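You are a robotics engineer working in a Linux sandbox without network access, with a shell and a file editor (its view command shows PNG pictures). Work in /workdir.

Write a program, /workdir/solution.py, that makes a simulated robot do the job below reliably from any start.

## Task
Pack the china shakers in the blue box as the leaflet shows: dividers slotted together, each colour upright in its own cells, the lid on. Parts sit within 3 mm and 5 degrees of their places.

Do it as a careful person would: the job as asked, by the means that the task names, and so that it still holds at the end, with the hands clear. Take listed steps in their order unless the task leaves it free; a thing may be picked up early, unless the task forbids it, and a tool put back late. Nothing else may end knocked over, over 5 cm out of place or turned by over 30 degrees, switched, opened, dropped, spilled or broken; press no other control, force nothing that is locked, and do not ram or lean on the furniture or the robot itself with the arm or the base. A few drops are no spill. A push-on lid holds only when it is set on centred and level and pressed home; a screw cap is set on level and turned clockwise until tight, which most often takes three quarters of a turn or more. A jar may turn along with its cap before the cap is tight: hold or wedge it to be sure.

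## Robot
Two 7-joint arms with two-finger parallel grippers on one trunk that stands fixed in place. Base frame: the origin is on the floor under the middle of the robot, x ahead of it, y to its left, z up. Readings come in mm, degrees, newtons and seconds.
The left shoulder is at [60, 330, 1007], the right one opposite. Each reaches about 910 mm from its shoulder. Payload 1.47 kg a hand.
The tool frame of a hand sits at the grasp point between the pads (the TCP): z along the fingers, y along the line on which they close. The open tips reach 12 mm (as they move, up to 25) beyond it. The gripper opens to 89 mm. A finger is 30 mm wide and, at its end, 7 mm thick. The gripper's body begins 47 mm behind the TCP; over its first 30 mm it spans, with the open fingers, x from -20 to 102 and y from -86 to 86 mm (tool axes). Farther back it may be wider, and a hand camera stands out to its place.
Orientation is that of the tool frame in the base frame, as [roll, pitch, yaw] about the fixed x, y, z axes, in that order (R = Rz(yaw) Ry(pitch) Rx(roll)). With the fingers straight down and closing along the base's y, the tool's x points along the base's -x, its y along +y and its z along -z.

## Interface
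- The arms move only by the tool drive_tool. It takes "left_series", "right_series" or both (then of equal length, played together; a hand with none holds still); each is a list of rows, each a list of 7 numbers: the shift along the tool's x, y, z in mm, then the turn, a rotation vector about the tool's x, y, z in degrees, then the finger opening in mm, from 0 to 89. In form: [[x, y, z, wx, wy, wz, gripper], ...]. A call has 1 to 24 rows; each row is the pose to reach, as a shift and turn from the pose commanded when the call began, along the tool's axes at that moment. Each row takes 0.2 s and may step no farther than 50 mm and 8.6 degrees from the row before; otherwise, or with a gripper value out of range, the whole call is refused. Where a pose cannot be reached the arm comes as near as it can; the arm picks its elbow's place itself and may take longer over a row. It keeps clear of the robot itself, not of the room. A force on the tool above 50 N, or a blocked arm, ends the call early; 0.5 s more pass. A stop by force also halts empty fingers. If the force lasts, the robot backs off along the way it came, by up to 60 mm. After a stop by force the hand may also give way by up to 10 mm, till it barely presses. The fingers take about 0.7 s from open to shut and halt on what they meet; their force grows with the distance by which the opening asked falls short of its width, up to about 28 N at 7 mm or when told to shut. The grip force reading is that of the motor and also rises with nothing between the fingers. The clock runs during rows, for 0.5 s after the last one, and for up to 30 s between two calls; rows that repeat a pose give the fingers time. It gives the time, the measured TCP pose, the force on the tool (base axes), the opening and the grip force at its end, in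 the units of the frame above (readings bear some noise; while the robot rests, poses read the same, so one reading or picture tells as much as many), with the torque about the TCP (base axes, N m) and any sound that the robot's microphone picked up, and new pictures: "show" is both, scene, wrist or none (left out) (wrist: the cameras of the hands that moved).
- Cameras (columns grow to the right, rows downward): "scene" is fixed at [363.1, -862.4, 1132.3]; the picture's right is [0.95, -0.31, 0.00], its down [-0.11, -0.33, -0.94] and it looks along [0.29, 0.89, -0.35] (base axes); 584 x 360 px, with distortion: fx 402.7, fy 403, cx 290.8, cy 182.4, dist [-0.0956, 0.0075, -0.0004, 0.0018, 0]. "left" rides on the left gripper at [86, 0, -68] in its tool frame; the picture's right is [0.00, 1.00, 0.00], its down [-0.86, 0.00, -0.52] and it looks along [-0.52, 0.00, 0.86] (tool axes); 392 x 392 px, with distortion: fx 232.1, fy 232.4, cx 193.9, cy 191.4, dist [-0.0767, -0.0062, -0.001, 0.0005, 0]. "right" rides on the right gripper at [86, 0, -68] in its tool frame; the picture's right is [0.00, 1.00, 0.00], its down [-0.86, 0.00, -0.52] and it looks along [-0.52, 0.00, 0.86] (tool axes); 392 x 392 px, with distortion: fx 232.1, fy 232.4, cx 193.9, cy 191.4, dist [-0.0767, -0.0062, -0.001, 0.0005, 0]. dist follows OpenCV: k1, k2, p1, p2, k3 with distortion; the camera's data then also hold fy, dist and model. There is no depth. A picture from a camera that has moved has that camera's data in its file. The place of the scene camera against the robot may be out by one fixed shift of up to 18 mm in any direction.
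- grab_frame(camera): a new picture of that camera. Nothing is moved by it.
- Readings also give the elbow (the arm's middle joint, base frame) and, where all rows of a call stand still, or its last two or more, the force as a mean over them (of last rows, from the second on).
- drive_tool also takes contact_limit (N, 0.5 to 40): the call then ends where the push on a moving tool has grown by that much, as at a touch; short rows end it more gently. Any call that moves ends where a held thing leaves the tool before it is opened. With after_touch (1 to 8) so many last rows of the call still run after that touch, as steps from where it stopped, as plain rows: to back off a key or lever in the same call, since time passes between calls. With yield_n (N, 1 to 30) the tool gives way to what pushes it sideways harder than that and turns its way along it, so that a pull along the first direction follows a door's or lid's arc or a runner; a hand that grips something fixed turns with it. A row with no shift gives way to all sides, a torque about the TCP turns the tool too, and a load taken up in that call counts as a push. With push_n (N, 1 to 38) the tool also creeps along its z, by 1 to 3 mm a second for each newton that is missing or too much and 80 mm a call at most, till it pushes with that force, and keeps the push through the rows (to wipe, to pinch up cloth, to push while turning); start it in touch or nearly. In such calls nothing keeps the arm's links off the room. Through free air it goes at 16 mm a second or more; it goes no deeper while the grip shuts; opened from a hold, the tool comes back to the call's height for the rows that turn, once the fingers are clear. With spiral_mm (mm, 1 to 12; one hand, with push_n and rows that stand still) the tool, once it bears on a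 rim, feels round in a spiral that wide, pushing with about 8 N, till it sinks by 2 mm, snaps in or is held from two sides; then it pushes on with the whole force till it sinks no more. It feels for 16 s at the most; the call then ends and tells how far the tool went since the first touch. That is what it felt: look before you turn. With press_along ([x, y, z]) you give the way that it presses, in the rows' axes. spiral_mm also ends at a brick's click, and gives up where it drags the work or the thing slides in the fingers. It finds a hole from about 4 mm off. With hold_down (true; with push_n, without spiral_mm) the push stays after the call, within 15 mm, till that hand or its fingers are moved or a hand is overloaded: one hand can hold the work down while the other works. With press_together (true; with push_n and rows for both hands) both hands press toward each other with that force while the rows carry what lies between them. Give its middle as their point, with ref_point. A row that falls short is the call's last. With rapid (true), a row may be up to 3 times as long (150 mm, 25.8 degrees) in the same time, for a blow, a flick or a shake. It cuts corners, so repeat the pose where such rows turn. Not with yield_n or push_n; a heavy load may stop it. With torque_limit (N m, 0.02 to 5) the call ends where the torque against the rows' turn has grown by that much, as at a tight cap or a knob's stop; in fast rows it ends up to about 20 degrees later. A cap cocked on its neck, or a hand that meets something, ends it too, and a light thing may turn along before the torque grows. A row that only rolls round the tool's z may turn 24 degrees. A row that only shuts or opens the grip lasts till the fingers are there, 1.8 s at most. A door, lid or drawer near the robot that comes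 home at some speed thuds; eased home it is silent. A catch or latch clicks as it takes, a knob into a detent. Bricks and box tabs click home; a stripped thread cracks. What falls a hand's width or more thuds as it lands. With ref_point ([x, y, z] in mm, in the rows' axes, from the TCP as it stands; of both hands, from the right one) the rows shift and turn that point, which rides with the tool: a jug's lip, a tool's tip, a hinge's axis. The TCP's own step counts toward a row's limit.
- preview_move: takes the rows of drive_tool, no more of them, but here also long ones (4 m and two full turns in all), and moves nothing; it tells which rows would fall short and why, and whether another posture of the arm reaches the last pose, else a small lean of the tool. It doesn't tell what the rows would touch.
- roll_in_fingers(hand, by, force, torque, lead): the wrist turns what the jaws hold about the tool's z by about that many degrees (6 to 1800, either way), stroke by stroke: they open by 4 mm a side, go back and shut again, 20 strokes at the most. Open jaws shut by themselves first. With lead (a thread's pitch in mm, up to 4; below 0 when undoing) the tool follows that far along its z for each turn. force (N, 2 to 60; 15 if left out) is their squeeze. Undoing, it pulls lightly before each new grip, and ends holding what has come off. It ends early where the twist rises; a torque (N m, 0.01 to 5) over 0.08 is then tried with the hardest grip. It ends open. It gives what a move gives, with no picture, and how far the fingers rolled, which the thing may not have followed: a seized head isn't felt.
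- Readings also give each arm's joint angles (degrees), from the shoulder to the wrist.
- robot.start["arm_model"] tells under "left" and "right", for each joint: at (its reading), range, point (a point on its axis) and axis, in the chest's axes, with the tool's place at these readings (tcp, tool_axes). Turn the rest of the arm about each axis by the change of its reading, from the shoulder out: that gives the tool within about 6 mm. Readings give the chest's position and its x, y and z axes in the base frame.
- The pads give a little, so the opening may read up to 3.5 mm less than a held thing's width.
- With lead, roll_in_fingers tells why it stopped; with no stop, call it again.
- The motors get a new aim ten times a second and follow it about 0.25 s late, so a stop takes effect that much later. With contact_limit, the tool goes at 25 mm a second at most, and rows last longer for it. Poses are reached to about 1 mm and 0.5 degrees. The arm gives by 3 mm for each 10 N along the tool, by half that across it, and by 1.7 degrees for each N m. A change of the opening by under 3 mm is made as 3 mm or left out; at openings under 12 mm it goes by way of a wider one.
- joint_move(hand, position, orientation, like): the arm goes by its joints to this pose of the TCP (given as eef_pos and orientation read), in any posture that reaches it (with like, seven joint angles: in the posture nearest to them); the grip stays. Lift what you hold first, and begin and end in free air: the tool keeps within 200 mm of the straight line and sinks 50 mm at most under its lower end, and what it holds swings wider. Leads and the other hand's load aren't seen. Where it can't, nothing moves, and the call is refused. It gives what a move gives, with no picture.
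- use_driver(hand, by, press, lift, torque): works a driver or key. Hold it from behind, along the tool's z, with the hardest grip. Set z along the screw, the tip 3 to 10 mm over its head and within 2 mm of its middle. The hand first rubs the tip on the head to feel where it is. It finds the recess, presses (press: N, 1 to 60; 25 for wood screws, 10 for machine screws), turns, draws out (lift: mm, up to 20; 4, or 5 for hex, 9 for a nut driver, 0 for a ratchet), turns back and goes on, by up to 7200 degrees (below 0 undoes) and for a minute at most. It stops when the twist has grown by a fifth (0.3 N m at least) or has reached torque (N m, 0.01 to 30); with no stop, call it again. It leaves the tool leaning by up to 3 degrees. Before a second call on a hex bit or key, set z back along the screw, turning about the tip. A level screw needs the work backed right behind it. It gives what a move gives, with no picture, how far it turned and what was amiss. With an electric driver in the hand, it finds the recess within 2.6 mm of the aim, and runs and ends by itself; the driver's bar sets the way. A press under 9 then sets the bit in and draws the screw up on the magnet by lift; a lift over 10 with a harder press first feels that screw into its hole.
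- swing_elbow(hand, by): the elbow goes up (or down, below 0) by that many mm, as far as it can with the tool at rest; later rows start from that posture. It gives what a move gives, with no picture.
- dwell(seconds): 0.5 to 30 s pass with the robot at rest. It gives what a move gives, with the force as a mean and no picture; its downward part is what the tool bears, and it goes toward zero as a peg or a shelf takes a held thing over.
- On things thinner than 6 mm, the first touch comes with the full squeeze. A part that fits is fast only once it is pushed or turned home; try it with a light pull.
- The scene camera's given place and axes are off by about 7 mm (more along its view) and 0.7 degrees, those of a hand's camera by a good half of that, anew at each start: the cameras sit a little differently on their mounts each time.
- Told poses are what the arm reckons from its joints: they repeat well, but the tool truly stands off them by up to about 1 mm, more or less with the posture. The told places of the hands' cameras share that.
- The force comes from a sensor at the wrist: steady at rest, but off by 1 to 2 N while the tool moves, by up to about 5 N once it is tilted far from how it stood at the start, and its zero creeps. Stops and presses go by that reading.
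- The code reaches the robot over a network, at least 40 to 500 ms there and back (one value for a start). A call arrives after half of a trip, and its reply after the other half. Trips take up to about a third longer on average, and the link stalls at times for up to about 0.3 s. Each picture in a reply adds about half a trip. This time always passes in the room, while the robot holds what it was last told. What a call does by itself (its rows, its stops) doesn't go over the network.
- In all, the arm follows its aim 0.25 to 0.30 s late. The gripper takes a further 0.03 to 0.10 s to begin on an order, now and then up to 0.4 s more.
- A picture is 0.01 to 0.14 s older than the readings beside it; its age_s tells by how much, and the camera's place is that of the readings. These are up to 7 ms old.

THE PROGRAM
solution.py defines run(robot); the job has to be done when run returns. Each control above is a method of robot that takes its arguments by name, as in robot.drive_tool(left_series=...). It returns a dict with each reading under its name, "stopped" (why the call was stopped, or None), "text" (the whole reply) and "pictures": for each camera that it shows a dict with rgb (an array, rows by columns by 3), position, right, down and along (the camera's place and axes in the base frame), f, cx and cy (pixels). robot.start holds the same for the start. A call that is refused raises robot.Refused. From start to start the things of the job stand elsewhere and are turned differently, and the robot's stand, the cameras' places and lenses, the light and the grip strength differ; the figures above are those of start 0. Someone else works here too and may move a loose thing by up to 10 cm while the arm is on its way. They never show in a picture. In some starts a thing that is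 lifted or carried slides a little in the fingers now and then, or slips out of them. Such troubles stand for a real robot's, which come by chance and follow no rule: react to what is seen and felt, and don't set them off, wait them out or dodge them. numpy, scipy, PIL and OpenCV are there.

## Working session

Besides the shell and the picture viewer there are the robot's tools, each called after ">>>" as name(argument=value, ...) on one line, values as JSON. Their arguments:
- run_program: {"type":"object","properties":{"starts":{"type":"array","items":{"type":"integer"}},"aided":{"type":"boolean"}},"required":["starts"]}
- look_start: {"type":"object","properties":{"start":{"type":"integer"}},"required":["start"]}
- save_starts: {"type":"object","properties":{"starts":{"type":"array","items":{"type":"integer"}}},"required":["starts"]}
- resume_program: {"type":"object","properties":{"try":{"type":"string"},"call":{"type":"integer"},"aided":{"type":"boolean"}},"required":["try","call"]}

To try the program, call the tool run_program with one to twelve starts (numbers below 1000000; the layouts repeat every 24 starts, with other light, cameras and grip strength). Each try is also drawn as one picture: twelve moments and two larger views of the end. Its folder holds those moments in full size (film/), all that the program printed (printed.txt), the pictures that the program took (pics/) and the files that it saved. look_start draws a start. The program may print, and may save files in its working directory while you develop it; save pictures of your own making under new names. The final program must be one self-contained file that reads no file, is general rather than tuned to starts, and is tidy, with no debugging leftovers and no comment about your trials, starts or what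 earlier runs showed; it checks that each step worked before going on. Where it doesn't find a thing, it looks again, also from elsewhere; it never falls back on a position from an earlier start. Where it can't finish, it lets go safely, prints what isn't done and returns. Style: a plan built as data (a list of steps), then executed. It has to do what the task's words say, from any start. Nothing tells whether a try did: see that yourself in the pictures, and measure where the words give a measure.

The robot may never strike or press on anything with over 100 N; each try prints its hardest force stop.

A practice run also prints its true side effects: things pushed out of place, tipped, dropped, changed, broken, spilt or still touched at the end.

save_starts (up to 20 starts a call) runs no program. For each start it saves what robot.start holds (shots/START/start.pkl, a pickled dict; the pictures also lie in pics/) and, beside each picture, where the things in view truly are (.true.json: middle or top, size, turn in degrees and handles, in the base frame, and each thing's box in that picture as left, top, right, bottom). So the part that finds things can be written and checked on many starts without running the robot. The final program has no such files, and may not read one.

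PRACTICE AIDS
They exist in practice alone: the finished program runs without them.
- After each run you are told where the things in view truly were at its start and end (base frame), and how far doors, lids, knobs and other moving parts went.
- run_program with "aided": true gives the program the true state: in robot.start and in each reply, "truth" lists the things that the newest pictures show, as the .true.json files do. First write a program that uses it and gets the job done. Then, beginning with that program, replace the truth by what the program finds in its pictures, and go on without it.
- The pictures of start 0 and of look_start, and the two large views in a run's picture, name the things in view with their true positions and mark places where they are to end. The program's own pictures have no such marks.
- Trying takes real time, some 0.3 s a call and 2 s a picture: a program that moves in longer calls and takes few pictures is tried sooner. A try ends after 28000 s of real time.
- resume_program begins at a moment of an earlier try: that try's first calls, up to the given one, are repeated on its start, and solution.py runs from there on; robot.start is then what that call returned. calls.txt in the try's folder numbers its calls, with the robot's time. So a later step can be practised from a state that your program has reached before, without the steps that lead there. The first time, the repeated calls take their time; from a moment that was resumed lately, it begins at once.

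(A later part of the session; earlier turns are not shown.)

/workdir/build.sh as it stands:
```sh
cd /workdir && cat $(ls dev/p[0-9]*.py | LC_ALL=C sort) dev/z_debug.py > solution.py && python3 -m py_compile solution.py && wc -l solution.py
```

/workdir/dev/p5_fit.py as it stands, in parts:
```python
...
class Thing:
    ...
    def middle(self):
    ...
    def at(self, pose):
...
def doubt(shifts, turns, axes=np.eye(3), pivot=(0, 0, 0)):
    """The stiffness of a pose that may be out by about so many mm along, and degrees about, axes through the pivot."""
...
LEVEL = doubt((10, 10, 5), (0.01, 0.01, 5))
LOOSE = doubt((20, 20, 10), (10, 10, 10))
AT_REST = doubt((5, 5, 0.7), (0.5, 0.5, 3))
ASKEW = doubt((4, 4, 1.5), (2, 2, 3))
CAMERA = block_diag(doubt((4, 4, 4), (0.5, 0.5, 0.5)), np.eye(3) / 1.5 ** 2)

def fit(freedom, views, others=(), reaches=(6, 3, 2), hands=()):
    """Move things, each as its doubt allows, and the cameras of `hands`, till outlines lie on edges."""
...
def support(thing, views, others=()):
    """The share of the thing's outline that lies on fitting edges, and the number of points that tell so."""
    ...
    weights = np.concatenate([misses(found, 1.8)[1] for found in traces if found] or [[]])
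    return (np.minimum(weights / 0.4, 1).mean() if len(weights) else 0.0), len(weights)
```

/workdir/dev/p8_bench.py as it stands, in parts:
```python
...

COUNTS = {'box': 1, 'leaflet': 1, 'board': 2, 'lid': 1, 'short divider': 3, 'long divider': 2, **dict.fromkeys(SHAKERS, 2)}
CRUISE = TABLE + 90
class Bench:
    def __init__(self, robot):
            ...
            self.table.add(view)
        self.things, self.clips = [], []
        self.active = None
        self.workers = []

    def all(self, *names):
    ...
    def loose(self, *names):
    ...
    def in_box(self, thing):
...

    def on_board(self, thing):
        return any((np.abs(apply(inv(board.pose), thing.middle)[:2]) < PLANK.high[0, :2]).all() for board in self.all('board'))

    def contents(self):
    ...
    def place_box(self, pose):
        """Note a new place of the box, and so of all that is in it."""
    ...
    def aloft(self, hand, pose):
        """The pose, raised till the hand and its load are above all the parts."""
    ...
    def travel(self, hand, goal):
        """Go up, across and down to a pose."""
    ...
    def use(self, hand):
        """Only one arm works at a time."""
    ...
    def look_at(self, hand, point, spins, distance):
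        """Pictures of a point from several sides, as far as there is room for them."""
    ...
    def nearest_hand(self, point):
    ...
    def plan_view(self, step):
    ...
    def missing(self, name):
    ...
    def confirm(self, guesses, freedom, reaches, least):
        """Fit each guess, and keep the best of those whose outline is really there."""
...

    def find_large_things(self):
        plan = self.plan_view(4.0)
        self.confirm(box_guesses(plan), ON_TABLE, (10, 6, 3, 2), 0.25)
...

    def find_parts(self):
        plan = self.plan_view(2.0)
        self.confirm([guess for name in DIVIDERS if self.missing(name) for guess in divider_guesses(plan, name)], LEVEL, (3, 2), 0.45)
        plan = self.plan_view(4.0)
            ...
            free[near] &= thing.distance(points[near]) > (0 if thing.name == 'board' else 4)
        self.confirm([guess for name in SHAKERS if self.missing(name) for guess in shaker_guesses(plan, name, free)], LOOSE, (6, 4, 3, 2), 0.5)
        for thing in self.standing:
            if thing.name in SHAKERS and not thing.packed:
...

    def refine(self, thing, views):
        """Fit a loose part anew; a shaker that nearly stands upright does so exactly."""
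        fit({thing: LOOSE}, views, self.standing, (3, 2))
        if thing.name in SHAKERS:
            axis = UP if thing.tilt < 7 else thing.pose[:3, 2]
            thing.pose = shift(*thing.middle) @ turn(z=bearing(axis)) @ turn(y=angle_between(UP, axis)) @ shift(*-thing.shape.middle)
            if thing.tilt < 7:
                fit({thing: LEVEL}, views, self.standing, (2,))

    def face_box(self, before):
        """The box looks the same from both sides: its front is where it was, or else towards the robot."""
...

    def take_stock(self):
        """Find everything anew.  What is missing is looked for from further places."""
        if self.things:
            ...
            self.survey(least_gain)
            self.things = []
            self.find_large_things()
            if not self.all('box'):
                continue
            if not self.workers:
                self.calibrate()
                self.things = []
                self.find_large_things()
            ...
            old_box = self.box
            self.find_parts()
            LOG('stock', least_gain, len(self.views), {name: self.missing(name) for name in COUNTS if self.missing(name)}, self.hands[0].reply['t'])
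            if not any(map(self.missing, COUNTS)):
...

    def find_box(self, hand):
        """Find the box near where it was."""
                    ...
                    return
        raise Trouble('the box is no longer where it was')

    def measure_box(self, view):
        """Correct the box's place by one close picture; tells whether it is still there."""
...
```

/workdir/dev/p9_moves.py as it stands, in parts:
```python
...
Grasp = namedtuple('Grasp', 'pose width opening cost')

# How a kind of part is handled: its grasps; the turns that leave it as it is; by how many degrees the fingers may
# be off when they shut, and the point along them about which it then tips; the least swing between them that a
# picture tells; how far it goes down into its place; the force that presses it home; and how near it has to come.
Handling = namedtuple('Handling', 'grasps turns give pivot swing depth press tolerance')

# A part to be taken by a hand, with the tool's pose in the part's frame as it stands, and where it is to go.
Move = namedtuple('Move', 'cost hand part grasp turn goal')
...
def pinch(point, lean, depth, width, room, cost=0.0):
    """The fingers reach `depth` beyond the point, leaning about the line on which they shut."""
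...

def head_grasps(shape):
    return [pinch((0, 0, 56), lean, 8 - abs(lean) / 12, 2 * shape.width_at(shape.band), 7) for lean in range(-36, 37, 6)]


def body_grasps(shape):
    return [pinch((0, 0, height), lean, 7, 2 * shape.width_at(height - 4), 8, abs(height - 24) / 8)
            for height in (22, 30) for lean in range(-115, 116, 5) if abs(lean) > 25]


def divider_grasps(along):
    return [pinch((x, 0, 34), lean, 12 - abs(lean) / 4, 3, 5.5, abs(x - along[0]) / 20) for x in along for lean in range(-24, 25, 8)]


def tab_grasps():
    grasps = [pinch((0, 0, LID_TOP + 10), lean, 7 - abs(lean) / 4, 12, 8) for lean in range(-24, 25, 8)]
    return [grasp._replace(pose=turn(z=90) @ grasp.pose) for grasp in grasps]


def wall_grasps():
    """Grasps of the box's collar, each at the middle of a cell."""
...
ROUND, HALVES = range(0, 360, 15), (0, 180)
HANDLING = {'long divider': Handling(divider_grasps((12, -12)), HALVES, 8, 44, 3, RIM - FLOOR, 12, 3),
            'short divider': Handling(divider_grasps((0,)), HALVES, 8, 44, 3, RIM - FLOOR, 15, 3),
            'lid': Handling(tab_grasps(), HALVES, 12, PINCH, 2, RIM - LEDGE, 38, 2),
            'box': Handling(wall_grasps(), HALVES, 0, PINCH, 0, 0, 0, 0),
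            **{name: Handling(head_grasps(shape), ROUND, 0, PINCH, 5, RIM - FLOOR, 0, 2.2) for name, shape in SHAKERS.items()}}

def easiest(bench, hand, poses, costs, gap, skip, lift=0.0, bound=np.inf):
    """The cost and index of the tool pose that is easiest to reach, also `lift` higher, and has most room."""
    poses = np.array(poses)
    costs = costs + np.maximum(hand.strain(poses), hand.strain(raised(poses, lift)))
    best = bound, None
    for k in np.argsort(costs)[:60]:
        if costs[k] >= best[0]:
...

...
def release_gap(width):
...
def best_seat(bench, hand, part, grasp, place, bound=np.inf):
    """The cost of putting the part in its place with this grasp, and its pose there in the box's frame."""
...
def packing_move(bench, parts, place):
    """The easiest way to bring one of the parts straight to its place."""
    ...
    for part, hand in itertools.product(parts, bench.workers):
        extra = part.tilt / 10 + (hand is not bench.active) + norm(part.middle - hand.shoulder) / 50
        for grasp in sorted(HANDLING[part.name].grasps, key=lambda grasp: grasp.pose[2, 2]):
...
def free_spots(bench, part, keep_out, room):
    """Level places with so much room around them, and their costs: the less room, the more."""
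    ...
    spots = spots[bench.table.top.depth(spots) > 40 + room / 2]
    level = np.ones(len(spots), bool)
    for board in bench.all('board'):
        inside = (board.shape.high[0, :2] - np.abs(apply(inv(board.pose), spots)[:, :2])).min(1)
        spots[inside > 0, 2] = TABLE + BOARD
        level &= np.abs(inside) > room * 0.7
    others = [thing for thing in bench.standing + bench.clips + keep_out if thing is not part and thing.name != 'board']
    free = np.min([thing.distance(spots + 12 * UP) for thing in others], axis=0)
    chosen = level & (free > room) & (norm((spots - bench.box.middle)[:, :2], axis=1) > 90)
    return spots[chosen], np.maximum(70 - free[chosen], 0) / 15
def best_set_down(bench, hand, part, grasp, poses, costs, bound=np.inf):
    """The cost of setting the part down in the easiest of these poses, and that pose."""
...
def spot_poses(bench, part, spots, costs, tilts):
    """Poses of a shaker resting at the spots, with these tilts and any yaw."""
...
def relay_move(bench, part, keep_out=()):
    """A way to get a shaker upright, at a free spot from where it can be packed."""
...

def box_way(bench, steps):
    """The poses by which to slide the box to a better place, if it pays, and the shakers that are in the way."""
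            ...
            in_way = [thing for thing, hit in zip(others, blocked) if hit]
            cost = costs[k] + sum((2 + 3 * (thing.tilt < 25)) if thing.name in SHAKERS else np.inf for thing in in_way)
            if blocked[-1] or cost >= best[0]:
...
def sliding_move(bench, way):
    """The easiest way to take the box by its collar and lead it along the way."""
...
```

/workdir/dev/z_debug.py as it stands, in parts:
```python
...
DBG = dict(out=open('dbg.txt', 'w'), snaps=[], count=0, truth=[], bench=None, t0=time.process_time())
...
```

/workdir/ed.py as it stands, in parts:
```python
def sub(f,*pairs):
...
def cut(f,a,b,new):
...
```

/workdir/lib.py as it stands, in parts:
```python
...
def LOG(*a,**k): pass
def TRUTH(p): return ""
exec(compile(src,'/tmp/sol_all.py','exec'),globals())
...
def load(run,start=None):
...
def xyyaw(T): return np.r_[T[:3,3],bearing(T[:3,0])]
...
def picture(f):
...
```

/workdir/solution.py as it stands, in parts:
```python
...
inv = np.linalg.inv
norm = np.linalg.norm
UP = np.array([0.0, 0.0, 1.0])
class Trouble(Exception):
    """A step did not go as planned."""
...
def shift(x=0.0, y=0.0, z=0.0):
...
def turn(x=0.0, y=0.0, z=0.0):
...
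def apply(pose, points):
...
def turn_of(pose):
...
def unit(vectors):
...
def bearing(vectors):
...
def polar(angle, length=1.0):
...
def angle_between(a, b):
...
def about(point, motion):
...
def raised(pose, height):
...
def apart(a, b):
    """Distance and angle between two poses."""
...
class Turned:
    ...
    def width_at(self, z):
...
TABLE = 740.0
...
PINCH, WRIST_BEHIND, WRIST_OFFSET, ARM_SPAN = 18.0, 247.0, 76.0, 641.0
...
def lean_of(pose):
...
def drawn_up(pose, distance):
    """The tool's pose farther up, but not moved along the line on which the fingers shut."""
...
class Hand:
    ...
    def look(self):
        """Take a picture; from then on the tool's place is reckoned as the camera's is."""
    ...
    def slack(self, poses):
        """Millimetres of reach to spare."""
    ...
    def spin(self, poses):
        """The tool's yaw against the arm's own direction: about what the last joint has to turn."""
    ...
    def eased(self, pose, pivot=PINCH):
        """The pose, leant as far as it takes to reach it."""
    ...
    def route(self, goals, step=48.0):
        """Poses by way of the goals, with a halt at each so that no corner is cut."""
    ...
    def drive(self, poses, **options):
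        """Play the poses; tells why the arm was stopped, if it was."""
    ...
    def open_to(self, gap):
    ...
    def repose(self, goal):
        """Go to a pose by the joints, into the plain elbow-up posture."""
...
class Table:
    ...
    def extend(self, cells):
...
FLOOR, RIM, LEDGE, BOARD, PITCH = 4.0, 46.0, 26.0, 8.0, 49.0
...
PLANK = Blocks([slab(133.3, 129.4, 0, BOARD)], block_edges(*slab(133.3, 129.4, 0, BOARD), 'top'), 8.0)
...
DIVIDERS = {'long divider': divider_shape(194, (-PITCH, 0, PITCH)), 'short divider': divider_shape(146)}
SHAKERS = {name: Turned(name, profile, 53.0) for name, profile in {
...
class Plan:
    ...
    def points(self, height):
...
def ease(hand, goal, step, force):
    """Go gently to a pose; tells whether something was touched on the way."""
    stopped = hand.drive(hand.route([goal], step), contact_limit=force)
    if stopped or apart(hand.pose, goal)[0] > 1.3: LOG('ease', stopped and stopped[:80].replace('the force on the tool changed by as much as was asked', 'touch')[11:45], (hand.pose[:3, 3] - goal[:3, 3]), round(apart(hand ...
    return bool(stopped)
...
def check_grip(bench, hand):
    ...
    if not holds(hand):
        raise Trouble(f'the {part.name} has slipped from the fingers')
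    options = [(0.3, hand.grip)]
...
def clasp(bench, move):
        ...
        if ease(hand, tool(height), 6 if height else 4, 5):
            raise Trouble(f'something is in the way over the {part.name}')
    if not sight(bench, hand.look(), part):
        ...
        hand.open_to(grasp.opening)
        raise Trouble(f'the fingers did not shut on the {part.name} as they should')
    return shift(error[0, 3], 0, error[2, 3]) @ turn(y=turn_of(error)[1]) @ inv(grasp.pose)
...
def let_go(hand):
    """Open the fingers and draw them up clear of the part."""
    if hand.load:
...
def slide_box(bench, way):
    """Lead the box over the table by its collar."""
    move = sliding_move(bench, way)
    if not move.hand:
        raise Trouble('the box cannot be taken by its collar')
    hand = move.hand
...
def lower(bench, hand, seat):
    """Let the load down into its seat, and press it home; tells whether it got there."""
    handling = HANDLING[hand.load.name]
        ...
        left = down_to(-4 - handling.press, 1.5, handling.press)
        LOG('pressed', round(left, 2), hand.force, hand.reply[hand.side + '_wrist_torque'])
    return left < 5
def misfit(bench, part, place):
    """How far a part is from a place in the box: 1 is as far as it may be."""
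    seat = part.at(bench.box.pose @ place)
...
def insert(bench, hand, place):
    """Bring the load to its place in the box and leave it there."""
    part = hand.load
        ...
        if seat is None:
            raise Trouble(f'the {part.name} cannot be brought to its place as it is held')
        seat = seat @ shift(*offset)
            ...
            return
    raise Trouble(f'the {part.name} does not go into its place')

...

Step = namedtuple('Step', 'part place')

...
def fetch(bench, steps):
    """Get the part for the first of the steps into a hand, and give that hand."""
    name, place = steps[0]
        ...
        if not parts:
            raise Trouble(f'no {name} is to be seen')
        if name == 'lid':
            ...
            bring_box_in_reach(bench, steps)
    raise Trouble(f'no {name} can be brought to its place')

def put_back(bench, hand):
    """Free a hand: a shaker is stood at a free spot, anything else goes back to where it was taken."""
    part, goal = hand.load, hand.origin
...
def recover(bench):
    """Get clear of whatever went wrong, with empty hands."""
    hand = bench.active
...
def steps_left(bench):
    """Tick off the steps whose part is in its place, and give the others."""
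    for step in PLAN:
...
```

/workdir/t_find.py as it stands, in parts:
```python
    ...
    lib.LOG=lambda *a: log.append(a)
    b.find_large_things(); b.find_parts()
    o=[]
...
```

View /workdir/v/a.png

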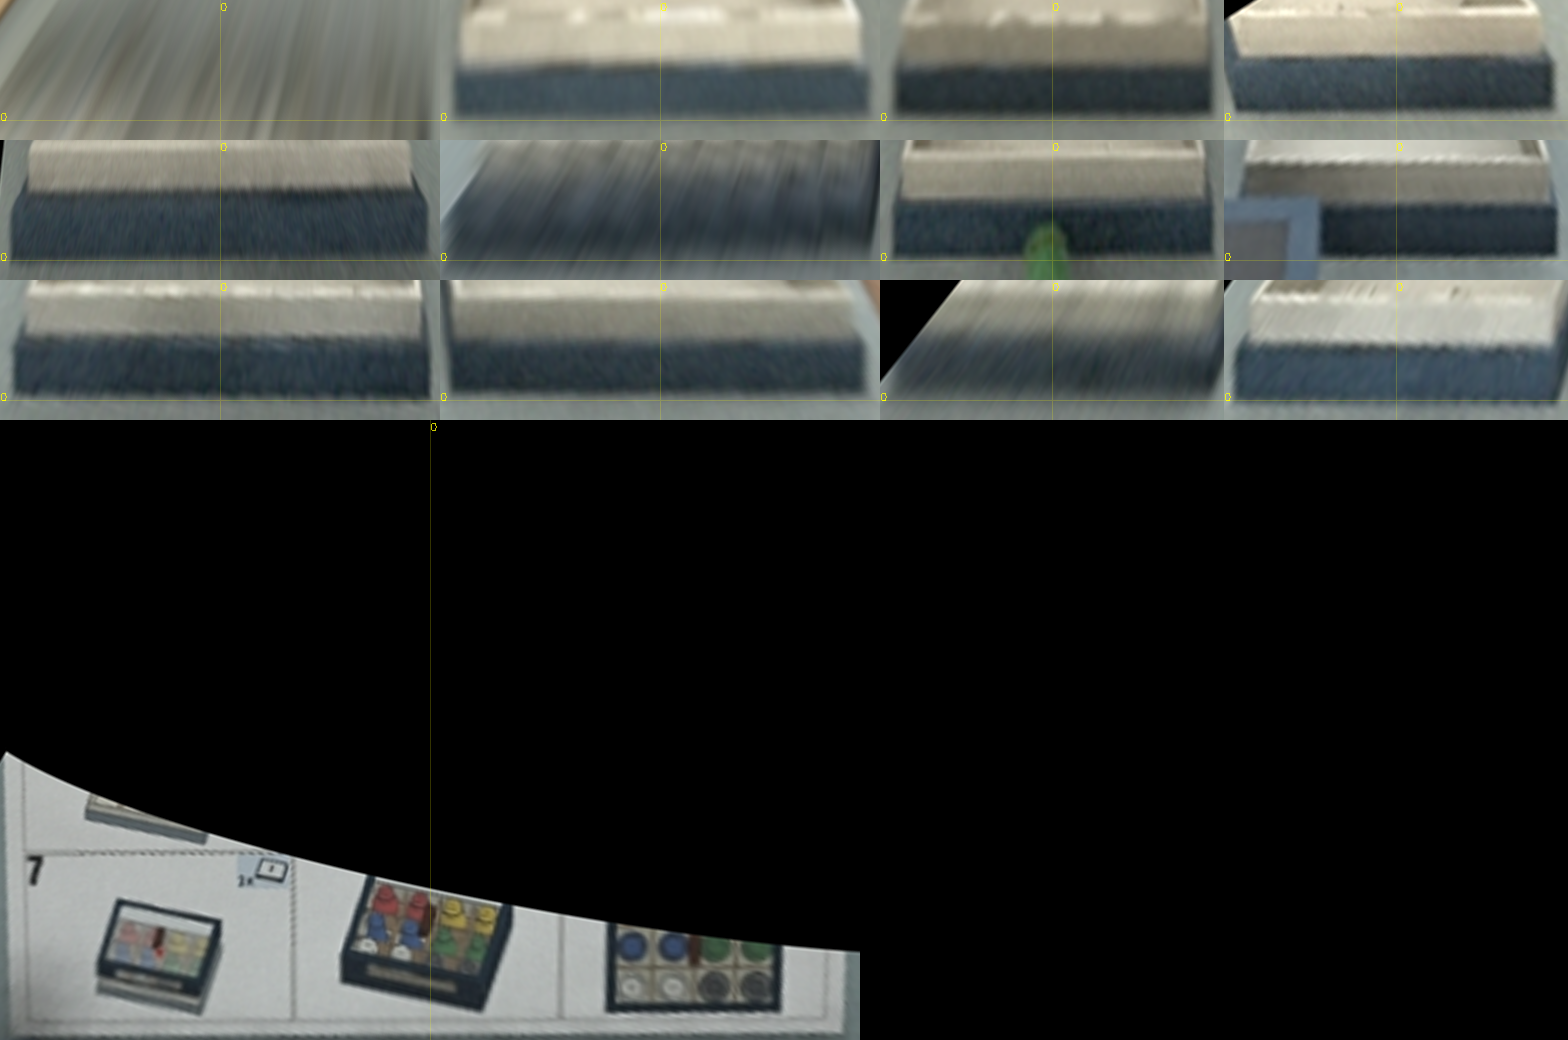

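```bash
cd /workdir && export OMP_NUM_THREADS=1 OPENBLAS_NUM_THREADS=1 && python3 - <<'E'
from ed import *
sub('p5_fit.py',('''    return (np.minimum(weights / 0.4, 1).mean() if len(weights) else 0.0), len(weights)
''','''    return (np.minimum(weights / 0.4, 1).mean() if len(weights) else 0.0), len(weights)


def locate(thing, freedom, views, others, reaches=(4, 3, 2)):
    """Fit a thing from where it is thought to be and from all round there, and take the best fit."""
    others = [other for other in others if other is not thing]
    guesses = [thing.at(shift(*offset) @ thing.pose) for offset in [(0, 0)] + [polar(angle, 4) for angle in range(0, 360, 60)]]
    for guess in guesses:
        fit({guess: freedom}, views, others, reaches)
    thing.pose = max(guesses, key=lambda guess: support(guess, views, others)[0] - 0.008 * norm(guess.middle - thing.middle)).pose
'''),("ASKEW = doubt((4, 4, 1.5), (2, 2, 3))\n","MEASURED = doubt((1, 1, 0.7), (0.3, 0.3, 0.5))\n"))
sub('p8_bench.py',("""    def on_board(self, thing):
        return any((np.abs(apply(inv(board.pose), thing.middle)[:2]) < PLANK.high[0, :2]).all() for board in self.all('board'))
""",'''    def board_depth(self, points):
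        """How far inside a board's edge the points lie, as seen from above."""
        depths = [(PLANK.high[0, :2] - np.abs(apply(inv(board.pose), points)[..., :2])).min(-1) for board in self.all('board')]
        return np.max(depths + [np.full(points.shape[:-1], -np.inf)], axis=0)

    def unsteady(self, shaker):
        return shaker.tilt > 7 or abs(self.board_depth(shaker.middle)) < 8
'''),("        self.things, self.clips = [], []\n","        self.things, self.clips, self.mishaps = [], [], []\n"))
cut('p8_bench.py','    def refine(self','    def face_box','''    def refine(self, thing, views):
        """Fit a loose part anew; a shaker that nearly stands upright does so exactly."""
        fit({thing: LOOSE}, views, self.standing, (3, 2))
        if thing.name in SHAKERS:
            axis = UP if thing.tilt < 7 else thing.pose[:3, 2]
            thing.pose = shift(*thing.middle) @ turn(z=bearing(axis)) @ turn(y=angle_between(UP, axis)) @ shift(*-thing.shape.middle)
            if thing.tilt < 7:
                fit({thing: LEVEL}, views, self.standing, (2,))

''')
cut('p8_bench.py','    def measure_box',None,'''    def measure_box(self, views):
        """Correct the box's place by close pictures; tells whether it is still there."""
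        box = self.box.at(self.box.pose)
        others = [box] + [thing for thing in self.things if thing is not self.box]
        fit({box: doubt((5, 5, 1), (0.15, 0.15, 3))}, views, others, (8, 5, 3, 2))
        share, count = support(box, views, others)
        LOG('measure_box', xyyaw(box.pose) - xyyaw(self.box.pose), round(share, 2), count, TRUTH(box), view=views[-1])
        if share < 0.5 or count < 30:
            return False
        self.place_box(box.pose)
        return True
''')
sub('p8_bench.py',("""    def find_parts(self):
        plan = self.plan_view(2.0)
""","""    def find_parts(self, steps):
        seats = [Thing(step.part, self.box.pose @ step.place) for step in steps]
        self.confirm([seat for seat in seats if seat.name in DIVIDERS], LOOSE, (4, 3, 2), 0.55)
        plan = self.plan_view(2.0)
"""),("""        self.confirm([guess for name in SHAKERS if self.missing(name) for guess in shaker_guesses(plan, name, free)], LOOSE, (6, 4, 3, 2), 0.5)
""","""        guesses = [guess for name in SHAKERS if self.missing(name) for guess in shaker_guesses(plan, name, free)]
        self.confirm(guesses + [seat for seat in seats if seat.name in SHAKERS], LOOSE, (6, 4, 3, 2), 0.5)
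"""),('''    def take_stock(self):
        """Find everything anew.  What is missing is looked for from further places."""''','''    def take_stock(self, begun):
        """Find everything anew, also in the places of the steps begun.  What is missing is looked for from further places."""'''),
("            self.find_parts()\n","            self.find_parts(begun)\n"),
("""            self.things = []
            self.find_large_things()
            if not self.all('box'):
                continue
""","""            self.things = []
            if any(step.part == 'lid' for step in begun):
                self.find_closed_box(old_box)
            self.find_large_things()
            if not self.all('box'):
                continue
"""),("    def find_large_things(self):\n",'''    def find_closed_box(self, box):
        """With the lid on it, the box shows little more than its foot."""
        self.confirm([Thing('lid', raised(box.pose, height)) for height in (LEDGE, RIM)], LOOSE, (10, 6, 3, 2), 0.55)
        if self.all('lid'):
            self.things.append(box.at(box.pose))

    def find_large_things(self):
'''))

cut('p9_moves.py','# How a kind of part is handled','# A part to be taken','''# How a kind of part is handled: its grasps; the turns that leave it as it is; by how many degrees the fingers may
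# be off when they shut, and the point along them about which it then tips; how freely a picture may shift it
# between them; how far it goes down into its place; the force that presses it home; and how near it has to come.
Handling = namedtuple('Handling', 'grasps turns give pivot play depth press tolerance')

''')
cut('p9_moves.py','def head_grasps','def tab_grasps','''def head_grasps(shape):
    deep = [(lean, 13 - abs(lean) / 6, 0) for lean in range(-24, 25, 6)]
    shallow = [(lean, 8 - abs(lean) / 15, 1.5) for lean in range(-60, 61, 6)]
    return [pinch((0, 0, 56), lean, depth, 2 * shape.width_at(shape.band), 7, cost) for lean, depth, cost in deep + shallow]


def body_grasps(shape):
    return [pinch((0, 0, height), lean, 7, 2 * shape.width_at(height - 4), 8, abs(height - 24) / 8)
            for height in (22, 30) for lean in range(-115, 116, 5) if abs(lean) > 25]


def divider_grasps(along):
    return [pinch((x, 0, 26), lean, 12 - abs(lean) / 3, 3, 5.5, abs(x - along[0]) / 6) for x in along for lean in range(-24, 25, 8)]


''')
cut('p9_moves.py',"HANDLING = {","\n\ndef easiest","""HANDLING = {'long divider': Handling(divider_grasps((6, -6)), HALVES, 8, 37, 0.8, RIM - FLOOR, 12, 3),
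            'short divider': Handling(divider_grasps((0,)), HALVES, 8, 37, 0.8, RIM - FLOOR, 15, 3),
            'lid': Handling(tab_grasps(), HALVES, 12, PINCH, 1, RIM - LEDGE, 38, 2),
            'box': Handling(wall_grasps(), HALVES, 0, PINCH, 0, 0, 0, 0),
            **{name: Handling(head_grasps(shape), ROUND, 0, PINCH, 0.05, RIM - FLOOR, 0, 2.3) for name, shape in SHAKERS.items()}}
""")
sub('p9_moves.py',("    best = bound, None\n    for k in np.argsort(costs)[:60]:","    for mishap in bench.mishaps:\n        costs = costs + 6 * (np.abs(poses - mishap)[:, :3] < (0.3, 0.3, 0.3, 15)).all((1, 2))\n    best = bound, None\n    for k in np.argsort(costs)[:60]:"),
("        extra = part.tilt / 10 + (hand is not bench.active)","        extra = part.tilt / 10 + (hand is not bench.active)"),
("""    level = np.ones(len(spots), bool)
    for board in bench.all('board'):
        inside = (board.shape.high[0, :2] - np.abs(apply(inv(board.pose), spots)[:, :2])).min(1)
        spots[inside > 0, 2] = TABLE + BOARD
        level &= np.abs(inside) > room * 0.7
""","""    inside = bench.board_depth(spots)
    spots[inside > 0, 2] = TABLE + BOARD
"""),("    chosen = level & (free > room)","    chosen = (np.abs(inside) > 0.7 * room) & (free > room)"),
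("def box_way(bench, steps):","def box_way(bench, steps, stuck):"),
("if thing.name in SHAKERS else np.inf for thing in in_way)","if thing.name in SHAKERS and thing not in stuck else np.inf\n                                  for thing in in_way)"))
E
cat > dev/p9x_job.py <<'E'


# --------------------------------------------------------------------------
# Handling the parts
# --------------------------------------------------------------------------

def ease(hand, goal, step, force):
    """Go gently to a pose; tells whether something was touched on the way."""
    stopped = hand.drive(hand.route([goal], step), contact_limit=force)
    if stopped or apart(hand.pose, goal)[0] > 1.3: LOG('ease', stopped and stopped[11:].replace('the force on the tool', 'F')[:40], (hand.pose[:3, 3] - goal[:3, 3]), round(apart(hand.pose, goal)[1], 1), 'F', hand.force, 'gap', hand.gap)
    return bool(stopped)


def holds(hand):
    return hand.gap > 1.5


def expect(bench, part, views, least=0.35):
    """Check that the pictures show the part where it is thought to be."""
    share, count = support(part, views, bench.standing)
    LOG('see', part.name, part.middle, round(part.tilt), round(share, 2), count, TRUTH(part), view=views[-1] if views else None)
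    if share < least or count < 10:
        raise Trouble(f'the {part.name} is not where it should be')


def inspect(bench, hand, part):
    """Measure a part closely from several sides, and the box too if the part is in it."""
    views = bench.look_at(hand, part.middle, (-90, 0, 90), 180 + part.shape.radius)
    if views and part.name != 'lid' and bench.in_box(part):
        bench.measure_box(views)
    locate(part, LOOSE, views, bench.standing, (6, 4, 2))
    bench.refine(part, views)
    expect(bench, part, views, 0.45)


def glance(bench, hand, shaker):
    """Measure an upright shaker by one picture."""
    views = [hand.look()]
    if bench.in_box(shaker):
        bench.measure_box(views)
    locate(shaker, AT_REST, views, bench.standing)
    expect(bench, shaker, views)
    return views


def check_grip(hand, knocked=False):
    """Take a picture, and find from it how the load has slid or swung between the fingers."""
    view, part = hand.look(), hand.load
    if not holds(hand):
        raise Trouble(f'the {part.name} has slipped from the fingers')
    play, first = HANDLING[part.name].play, hand.pose @ hand.first_grip
    across, pinch_point = hand.pose[:3, 1], apply(hand.pose, PINCH * UP)
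    along = unit(np.cross(across, first[:3, 2]))
    axes = np.array([along, across, np.cross(along, across)]).T
    options = []
    for slide, swing in itertools.product(range(0, 16, 3), np.arange(-3, 4) * (5 if part.name in SHAKERS else 2.5)):
        guess = part.at(about(pinch_point, turn(*swing * across)) @ first @ shift(z=-slide))
        freedom = doubt((play, 0.4, 1.5), (play / 2, play, play / 2), axes, pinch_point - guess.middle)
        fit({guess: freedom}, [view], (), (6, 3, 2))
        distance, angle = norm(guess.middle - part.middle), abs(turn_of(guess.pose @ inv(part.pose)) @ across)
        options.append((support(guess, [view])[0] - 0.006 * distance - (0.005 if knocked else 0.02) * angle, guess.pose))
    merit, pose = max(options, key=lambda option: option[0])
    if merit > 0.35:
        part.pose, hand.grip = pose, inv(hand.pose) @ pose
    change = hand.grip @ inv(hand.first_grip)
    LOG('grip', part.name, apply(change, PINCH * UP) - PINCH * UP, turn_of(change), round(merit, 2), TRUTH(part), view=view)
    return view


def clasp(bench, move):
    """Come down on a part, watching it, and shut the fingers; gives the part's pose between them."""
    hand, part, grasp = move.hand, move.part, move.grasp
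    views = []

    def tool(height):
        return hand.eased(raised(part.pose @ turn(z=move.turn) @ grasp.pose, height), HANDLING[part.name].pivot)

    def watch():
        if part.name in SHAKERS and part.tilt < 7 and not views:
            return views.extend(glance(bench, hand, part))
        views.append(hand.look())
        if part is bench.box:
            bench.measure_box(views[-1:])
        else:
            fit({part: MEASURED}, views, bench.standing, (3, 2))
        expect(bench, part, views[-1:])

    LOG('clasp', hand.side, part.name, part.middle, round(part.tilt), 'lean', lean_of(tool(0)), 'spin', round(hand.spin(tool(0))), 'cost', round(move.cost, 1), hand.reply['t'])
    bench.use(hand)
    hand.order = grasp.opening
    bench.travel(hand, tool(60))
    for height, step in ((30, 6), (0, 4)):
        watch()
        if ease(hand, tool(height), step, 5):
            bench.mishaps.append(tool(0))
            raise Trouble(f'something is in the way over the {part.name}')
    watch()
    if apart(hand.pose, tool(0))[0] > 1.5:
        ease(hand, tool(0), 2, 5)
    error = inv(hand.pose) @ part.pose @ turn(z=move.turn) @ grasp.pose
    hand.open_to(0)
    LOG('shut', hand.gap, round(grasp.width, 1), error[:3, 3], turn_of(error), 'F', hand.force)
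    if not holds(hand) or abs(hand.gap - grasp.width) > 5:
        hand.open_to(grasp.opening)
        bench.mishaps.append(tool(0))
        raise Trouble(f'the fingers did not shut on the {part.name} as they should')
    return shift(error[0, 3], 0, error[2, 3]) @ turn(y=turn_of(error)[1]) @ inv(grasp.pose)


def take(bench, move):
    """Lift a part; tells whether it came along.  If it slips at once, it is left where it was."""
    hand, part = move.hand, move.part
    hand.grip = hand.first_grip = clasp(bench, move)
    start, width = hand.pose, hand.gap
    hand.load, hand.origin, part.packed = part, start @ hand.grip, None
    stopped = hand.drive(hand.route([hand.eased(drawn_up(start, 14))], 3.5))
    if not stopped and holds(hand):
        check_grip(hand)
        if hand.gap > width - 2.5 and apart(hand.grip, hand.first_grip)[0] < 8:
            hand.move(bench.aloft(hand, hand.pose), step=16)
            return True
    LOG('SLIP', stopped, hand.gap)
    if holds(hand):
        ease(hand, start, 1.5, 3)
    let_go(hand, move.grasp.opening)
    part.pose = hand.origin
    return False


def let_go(hand, gap=None):
    """Open the fingers and draw them up clear of the part."""
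    if hand.load:
        hand.load.pose = hand.pose @ hand.grip
    hand.open_to(gap or release_gap(hand.gap))
    hand.load = None
    hand.move(hand.eased(raised(hand.pose, 20)), hand.eased(raised(hand.pose, 50)), step=10)


def set_down(bench, hand, goal):
    """Set the load down by touch, in about this pose; tells whether it found a footing there."""
    def tool(height):
        return hand.eased(drawn_up(goal @ inv(hand.grip), height))

    bench.travel(hand, tool(40))
    check_grip(hand)
    touched = ease(hand, tool(18), 5, 4) or ease(hand, tool(-14), 1.5, 3)
    if not holds(hand):
        raise Trouble(f'the {hand.load.name} has slipped from the fingers')
    if not touched or (hand.pose @ hand.grip)[2, 3] > goal[2, 3] + 9:
        return False
    let_go(hand)
    return True


def relay(bench, part, keep_out=()):
    """Move a shaker to where it is easier to take, upright if that can be done in one go; tells whether there is a way."""
    if part.tilt > 7:
        inspect(bench, bench.nearest_hand(part.middle), part)
    move = relay_move(bench, part, keep_out)
    LOG('relay', part.name, move.hand and (move.goal[:3, 3], round(angle_between(move.goal[:3, 2], UP))))
    if move.hand and take(bench, move):
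        if not set_down(bench, move.hand, move.goal):
            bench.mishaps.append(move.goal @ move.grasp.pose)
            raise Trouble(f'the {part.name} shaker found no footing')
        if part.tilt < 25:
            part.pose = shift(*part.pose[:2, 3], TABLE + BOARD * (bench.board_depth(part.middle) > 0))
            glance(bench, move.hand, part)
    return bool(move.hand)


def slide_box(bench, way):
    """Lead the box over the table by its collar."""
    move = sliding_move(bench, way)
    if not move.hand:
        raise Trouble('the box cannot be taken by its collar')
    hand = move.hand
    clasp(bench, move)
    tool = inv(bench.box.pose) @ hand.pose
    start = hand.pose
    stopped = hand.drive(hand.way(start, way[0] @ tool, 3) + [pose @ tool for pose in way[1:] + way[-1:]], contact_limit=15)
    LOG('slid', stopped, hand.force, xyyaw(way[0]), xyyaw(way[-1]))
    bench.place_box(shift(z=start[2, 3] - hand.pose[2, 3]) @ hand.pose @ inv(tool))
    let_go(hand)
    bench.find_box(hand)


def prepare(bench, steps):
    """Stand up the shakers that might fall or are in the way, and slide the box to where the arms work well."""
    stuck = []
    for _ in range(4 * len(SHAKERS)):
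        way, in_way = box_way(bench, steps, stuck)
        LOG('box_way', xyyaw(bench.box.pose), way and xyyaw(way[-1]), [thing.name for thing in in_way])
        shakers = [part for part in bench.loose(*SHAKERS) if (part in in_way or bench.unsteady(part)) and part not in stuck]
        if not shakers:
            return slide_box(bench, way) if way else None
        part = min(shakers, key=lambda part: (part.tilt > 7, part.tilt > 50, bench.table.top.depth(part.middle)))
        if not relay(bench, part, [bench.box.at(pose) for pose in way[::6] + way[-1:]]):
            stuck.append(part)


def line_up(bench, hand, seat, height):
    """Bring the load over its seat, till a picture shows it there; tells whether nothing came in between."""
    for _ in range(4):
        goal = raised(bench.box.pose @ seat, height) @ inv(hand.grip)
        touched = ease(hand, hand.eased(goal), 5, 4)
        if not bench.measure_box([check_grip(hand, touched)]) or touched:
            return False
        miss = inv(raised(bench.box.pose @ seat, height)) @ hand.load.pose
        LOG('miss', miss[:3, 3], turn_of(miss), PLACE(hand.load))
        if norm(miss[:2, 3]) < 0.7 and norm(turn_of(miss)) < 1:
            break
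    return True


def lower(bench, hand, seat):
    """Let the load down into its seat, and press it home; tells whether it got there."""
    handling = HANDLING[hand.load.name]
    start = hand.pose
    height = (inv(bench.box.pose @ seat) @ start @ hand.grip)[2, 3]

    def down_to(level, step, force):
        ease(hand, raised(start, level - height), step, force)
        return height + hand.pose[2, 3] - start[2, 3]

    if down_to(handling.depth - 10, 1.2, 4) > handling.depth - 6:
        return False
    left = down_to(6, 3, 6)
    if left < 8:
        left = down_to(-10, 1.2, 3)
    LOG('touched', round(left, 2))
    if handling.press and left < 14:
        left = down_to(-4 - handling.press, 1.5, handling.press)
        LOG('pressed', round(left, 2), hand.force, hand.reply[hand.side + '_wrist_torque'])
    return left < 6


def misfit(bench, part, place):
    """How far a part is from a place in the box: 1 is as far as it may be."""
    seat = part.at(bench.box.pose @ place)
    turned = min(apart(seat.pose @ turn(z=angle), part.pose)[1] for angle in HALVES)
    return max(norm(part.middle - seat.middle) / HANDLING[part.name].tolerance, (part.tilt if part.name in SHAKERS else turned) / 3)


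def insert(bench, hand, place):
    """Bring the load to its place in the box and leave it there."""
    part, knocked = hand.load, False
    depth = HANDLING[part.name].depth
    for offset in ((0, 0), (0, 0), (1.5, 0), (-1.5, 0), (0, 1.5), (0, -1.5), (3, 0), (-3, 0)):
        _, seat = best_seat(bench, hand, part, Grasp(inv(hand.grip), hand.gap, 0, 0), place)
        if seat is None:
            raise Trouble(f'the {part.name} cannot be brought to its place as it is held')
        seat = seat @ shift(*offset)
        hover = bench.aloft(hand, bench.box.pose @ seat @ inv(hand.grip))
        LOG('insert', part.name, offset, 'lean', lean_of(hover), 'spin', round(hand.spin(hover)), 'slack', round(hand.slack(hover)))
        bench.travel(hand, hover)
        if not bench.measure_box([check_grip(hand, knocked)]):
            bench.find_box(hand)
        elif line_up(bench, hand, seat, depth + 7) and lower(bench, hand, seat):
            let_go(hand)
            part.pose = bench.box.pose @ seat
            (glance if part.name in SHAKERS else inspect)(bench, hand, part)
            miss = inv(bench.box.pose @ seat) @ part.pose
            LOG('PLACED', part.name, miss[:3, 3], turn_of(miss), round(misfit(bench, part, place), 1), PLACE(part), hand.reply['t'])
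            return
        else:
            knocked = True
    raise Trouble(f'the {part.name} does not go into its place')


def fetch(bench, steps):
    """Get the part for the first of the steps into a hand, and give that hand."""
    name, place = steps[0]
    for _ in range(6):
        parts = [part for part in bench.loose(name) if bench.in_box(part)] or bench.loose(name)
        if not parts:
            raise Trouble(f'no {name} is to be seen')
        move = packing_move(bench, parts, place)
        if name in SHAKERS and (not move.hand or move.part.tilt > 7):
            if any(relay(bench, part) for part in sorted(parts, key=lambda part: part.tilt)):
                continue
            move = packing_move(bench, parts, place)
            if not move.hand:
                raise Trouble(f'no {name} shaker can be got at')
        if not move.hand:
            prepare(bench, steps)
            continue
        if name not in SHAKERS:
            inspect(bench, move.hand, move.part)
            move = packing_move(bench, [move.part], place)
        if move.hand and take(bench, move):
            return move.hand
    raise Trouble(f'no {name} can be brought to its place')


def put_back(bench, hand):
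    """Free a hand: a shaker is stood at a free spot, anything else goes back to where it was taken."""
    part = hand.load
    goals = [hand.origin @ shift(y=aside) for aside in (0, 0.8, -0.8, 1.8, -1.8)]
    if part.name in SHAKERS:
        poses, costs = spot_poses(bench, part, *free_spots(bench, part, [], 35), (0, -9, 9, 95, -95))
        _, goal = best_set_down(bench, hand, part, Grasp(inv(hand.grip), hand.gap, 0, 0), poses, costs)
        goals = goals[:1] if goal is None else [goal, goals[0]]
    if not any(set_down(bench, hand, goal) for goal in goals):
        let_go(hand)


def recover(bench):
    """Get clear of whatever went wrong, with empty hands."""
    hand = bench.active
    if hand:
        hand.open_to(hand.order)
        if hand.load and not holds(hand):
            bench.things.remove(hand.load)
            hand.load = None
        hand.drive(hand.route([bench.aloft(hand, hand.pose)], 12))
        if hand.load:
            put_back(bench, hand)


def check_shakers(bench):
    """Look into the box from all sides; tells whether each shaker still stands in its place."""
    hand = bench.nearest_hand(bench.box.middle)
    views = bench.look_at(hand, bench.box.middle, (-90, 0, 90), 250)
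    if not (views and bench.measure_box(views)):
        raise Trouble('the box is no longer where it was')
    for part in bench.all(*SHAKERS):
        step, part.packed = part.packed, None
        locate(part, AT_REST, views, bench.standing)
        expect(bench, part, views)
        LOG('check', part.name, round(misfit(bench, part, step.place), 2), PLACE(part))
        if misfit(bench, part, step.place) < 1.2:
            part.packed = step
    return not bench.loose(*SHAKERS)


# --------------------------------------------------------------------------
# The job
# --------------------------------------------------------------------------

Step = namedtuple('Step', 'part place')

ROWS = (('red', 'red', 'yellow', 'yellow'), ('blue', 'blue', 'green', 'green'), ('white', 'white', 'black', 'black'))
PLAN = [*(Step('long divider', shift(0, y * PITCH, FLOOR)) for y in (0.5, -0.5)),
        *(Step('short divider', shift(x * PITCH, 0, FLOOR) @ turn(z=90)) for x in (-1, 0, 1)),
        *(Step(colour, shift((column - 1.5) * PITCH, (1 - row) * PITCH, FLOOR))
          for row, colours in enumerate(ROWS) for column, colour in enumerate(colours)),
        Step('lid', shift(z=LEDGE))]
MAX_TROUBLES, MAX_ROUNDS = 4, 45


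def steps_left(bench):
    """Tick off the steps whose part is in its place, and give the others."""
    for step in PLAN:
        if not any(thing.packed is step for thing in bench.things):
            for part in bench.loose(step.part):
                if part in bench.standing and misfit(bench, part, step.place) < 1:
                    part.packed = step
    return [step for step in PLAN if not any(thing.packed is step for thing in bench.things)]


def do_next_step(bench, steps):
    if len(steps) == len(PLAN):
        prepare(bench, steps)
    if steps[0].part == 'lid' and not any(map(bench.in_box, bench.all('lid'))) and not check_shakers(bench):
        return
    insert(bench, fetch(bench, steps), steps[0].place)


def run(robot):
    bench = Bench(robot)
    for hand in sorted(bench.hands, key=lambda hand: abs(hand.pose[1, 3])):
        hand.order = 0.0
        hand.repose(hand.rest)
        hand.open_to(0)
    steps, begun, troubles, sure = PLAN, [], 0, False
    for _ in range(MAX_ROUNDS):
        try:
            if not sure:
                recover(bench)
                bench.take_stock(begun)
                sure = True
            steps = steps_left(bench)
            if not steps:
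                break
            begun = steps[:1]
            do_next_step(bench, steps)
        except (Trouble, robot.Refused) as trouble:
            LOG('TROUBLE', trouble)
            print(trouble)
            troubles, sure = troubles + 1, False
            if troubles > MAX_TROUBLES:
                break
    try:
        recover(bench)
        bench.use(None)
    except (Trouble, robot.Refused) as trouble:
        print(trouble)
    print('Not done: ' + ', '.join(step.part for step in steps) if steps else 'The box is packed and closed.')
E
cat >> dev/z_debug.py <<'E'
def PLACE(part):
    T = DBG['truth'] or []
    c = [t for t in T if t['name'].startswith(part.name) and 'box' not in t['name']]
    b = [t for t in T if t['name'] == 'blue shaker box']
    if not c or not b: return ''
    t = min(c, key=lambda t: norm(np.array(t['centre']) - part.middle))
    p = apply(inv(shift(*b[0]['centre']) @ turn(z=b[0]['yaw'])), t['centre'])
    odd = {'long divider': (0, .5), 'short divider': (0, 0)}.get(part.name, (.5, 0))
    return f"TRUE{np.r_[p[:2] - (np.round(p[:2] / 49 - odd) + odd) * 49, p[2] + 19 - part.shape.middle[2]]} t{t.get('tilt')}"
E
sed -i 's/b.find_parts()/b.find_parts([])/' t_find.py; sed -i 's/^def TRUTH(p): return ""/def TRUTH(p): return ""\nPLACE=TRUTH/' lib.py
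sh build.sh
cat > dev/lidtest.py <<'E'
def _run(robot):
    bench = Bench(robot)
    for hand in sorted(bench.hands, key=lambda hand: abs(hand.pose[1, 3])):
        hand.order = 0.0
        hand.repose(hand.rest)
        hand.open_to(0)
    bench.take_stock([])
    steps = PLAN[-1:]
    hand = fetch(bench, steps); part = hand.load
    for _ in range(2):
        _, seat = best_seat(bench, hand, part, Grasp(inv(hand.grip), hand.gap, 0, 0), steps[0].place)
        bench.travel(hand, bench.aloft(hand, bench.box.pose @ seat @ inv(hand.grip)))
        if bench.measure_box([check_grip(hand)]): break
        bench.find_box(hand)
    line_up(bench, hand, seat, 27)
    start = hand.pose; height = (inv(bench.box.pose @ seat) @ start @ hand.grip)[2, 3]
    f0 = hand.force
    for level in list(range(24, -1, -2)) + list(range(-2, -30, -2)):
        goal = raised(start, level - height)
        s = hand.drive([goal, goal, goal] if level > 4 else [shift(z=-2) @ hand.pose] * 3)
        LOG('lid', level, round(height + hand.pose[2, 3] - start[2, 3], 1), (hand.pose - start)[:2, 3], hand.force - f0, hand.reply[hand.side + '_wrist_torque'], s)
        if s or hand.force[2] - f0[2] > 25: break
    check_grip(hand)
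    LOG(hand.reply['text'])
    ease(hand, raised(hand.pose, -40), 1.5, 38)
    LOG('after press', round(height + hand.pose[2, 3] - start[2, 3], 1), hand.force - f0, hand.reply['text'][:400])
    check_grip(hand)
    ease(hand, raised(hand.pose, 8), 1, 2.5)
    LOG('after pull', round(height + hand.pose[2, 3] - start[2, 3], 1), hand.force - f0)
    ease(hand, raised(hand.pose, -10), 1, 3)
    let_go(hand)
    inspect(bench, hand, part)
    miss = inv(bench.box.pose @ seat) @ part.pose
    LOG('PLACED', miss[:3, 3], turn_of(miss))
    bench.use(None)
E
cat dev/lidtest.py >> solution.py
```

```text
2106 solution.py
```

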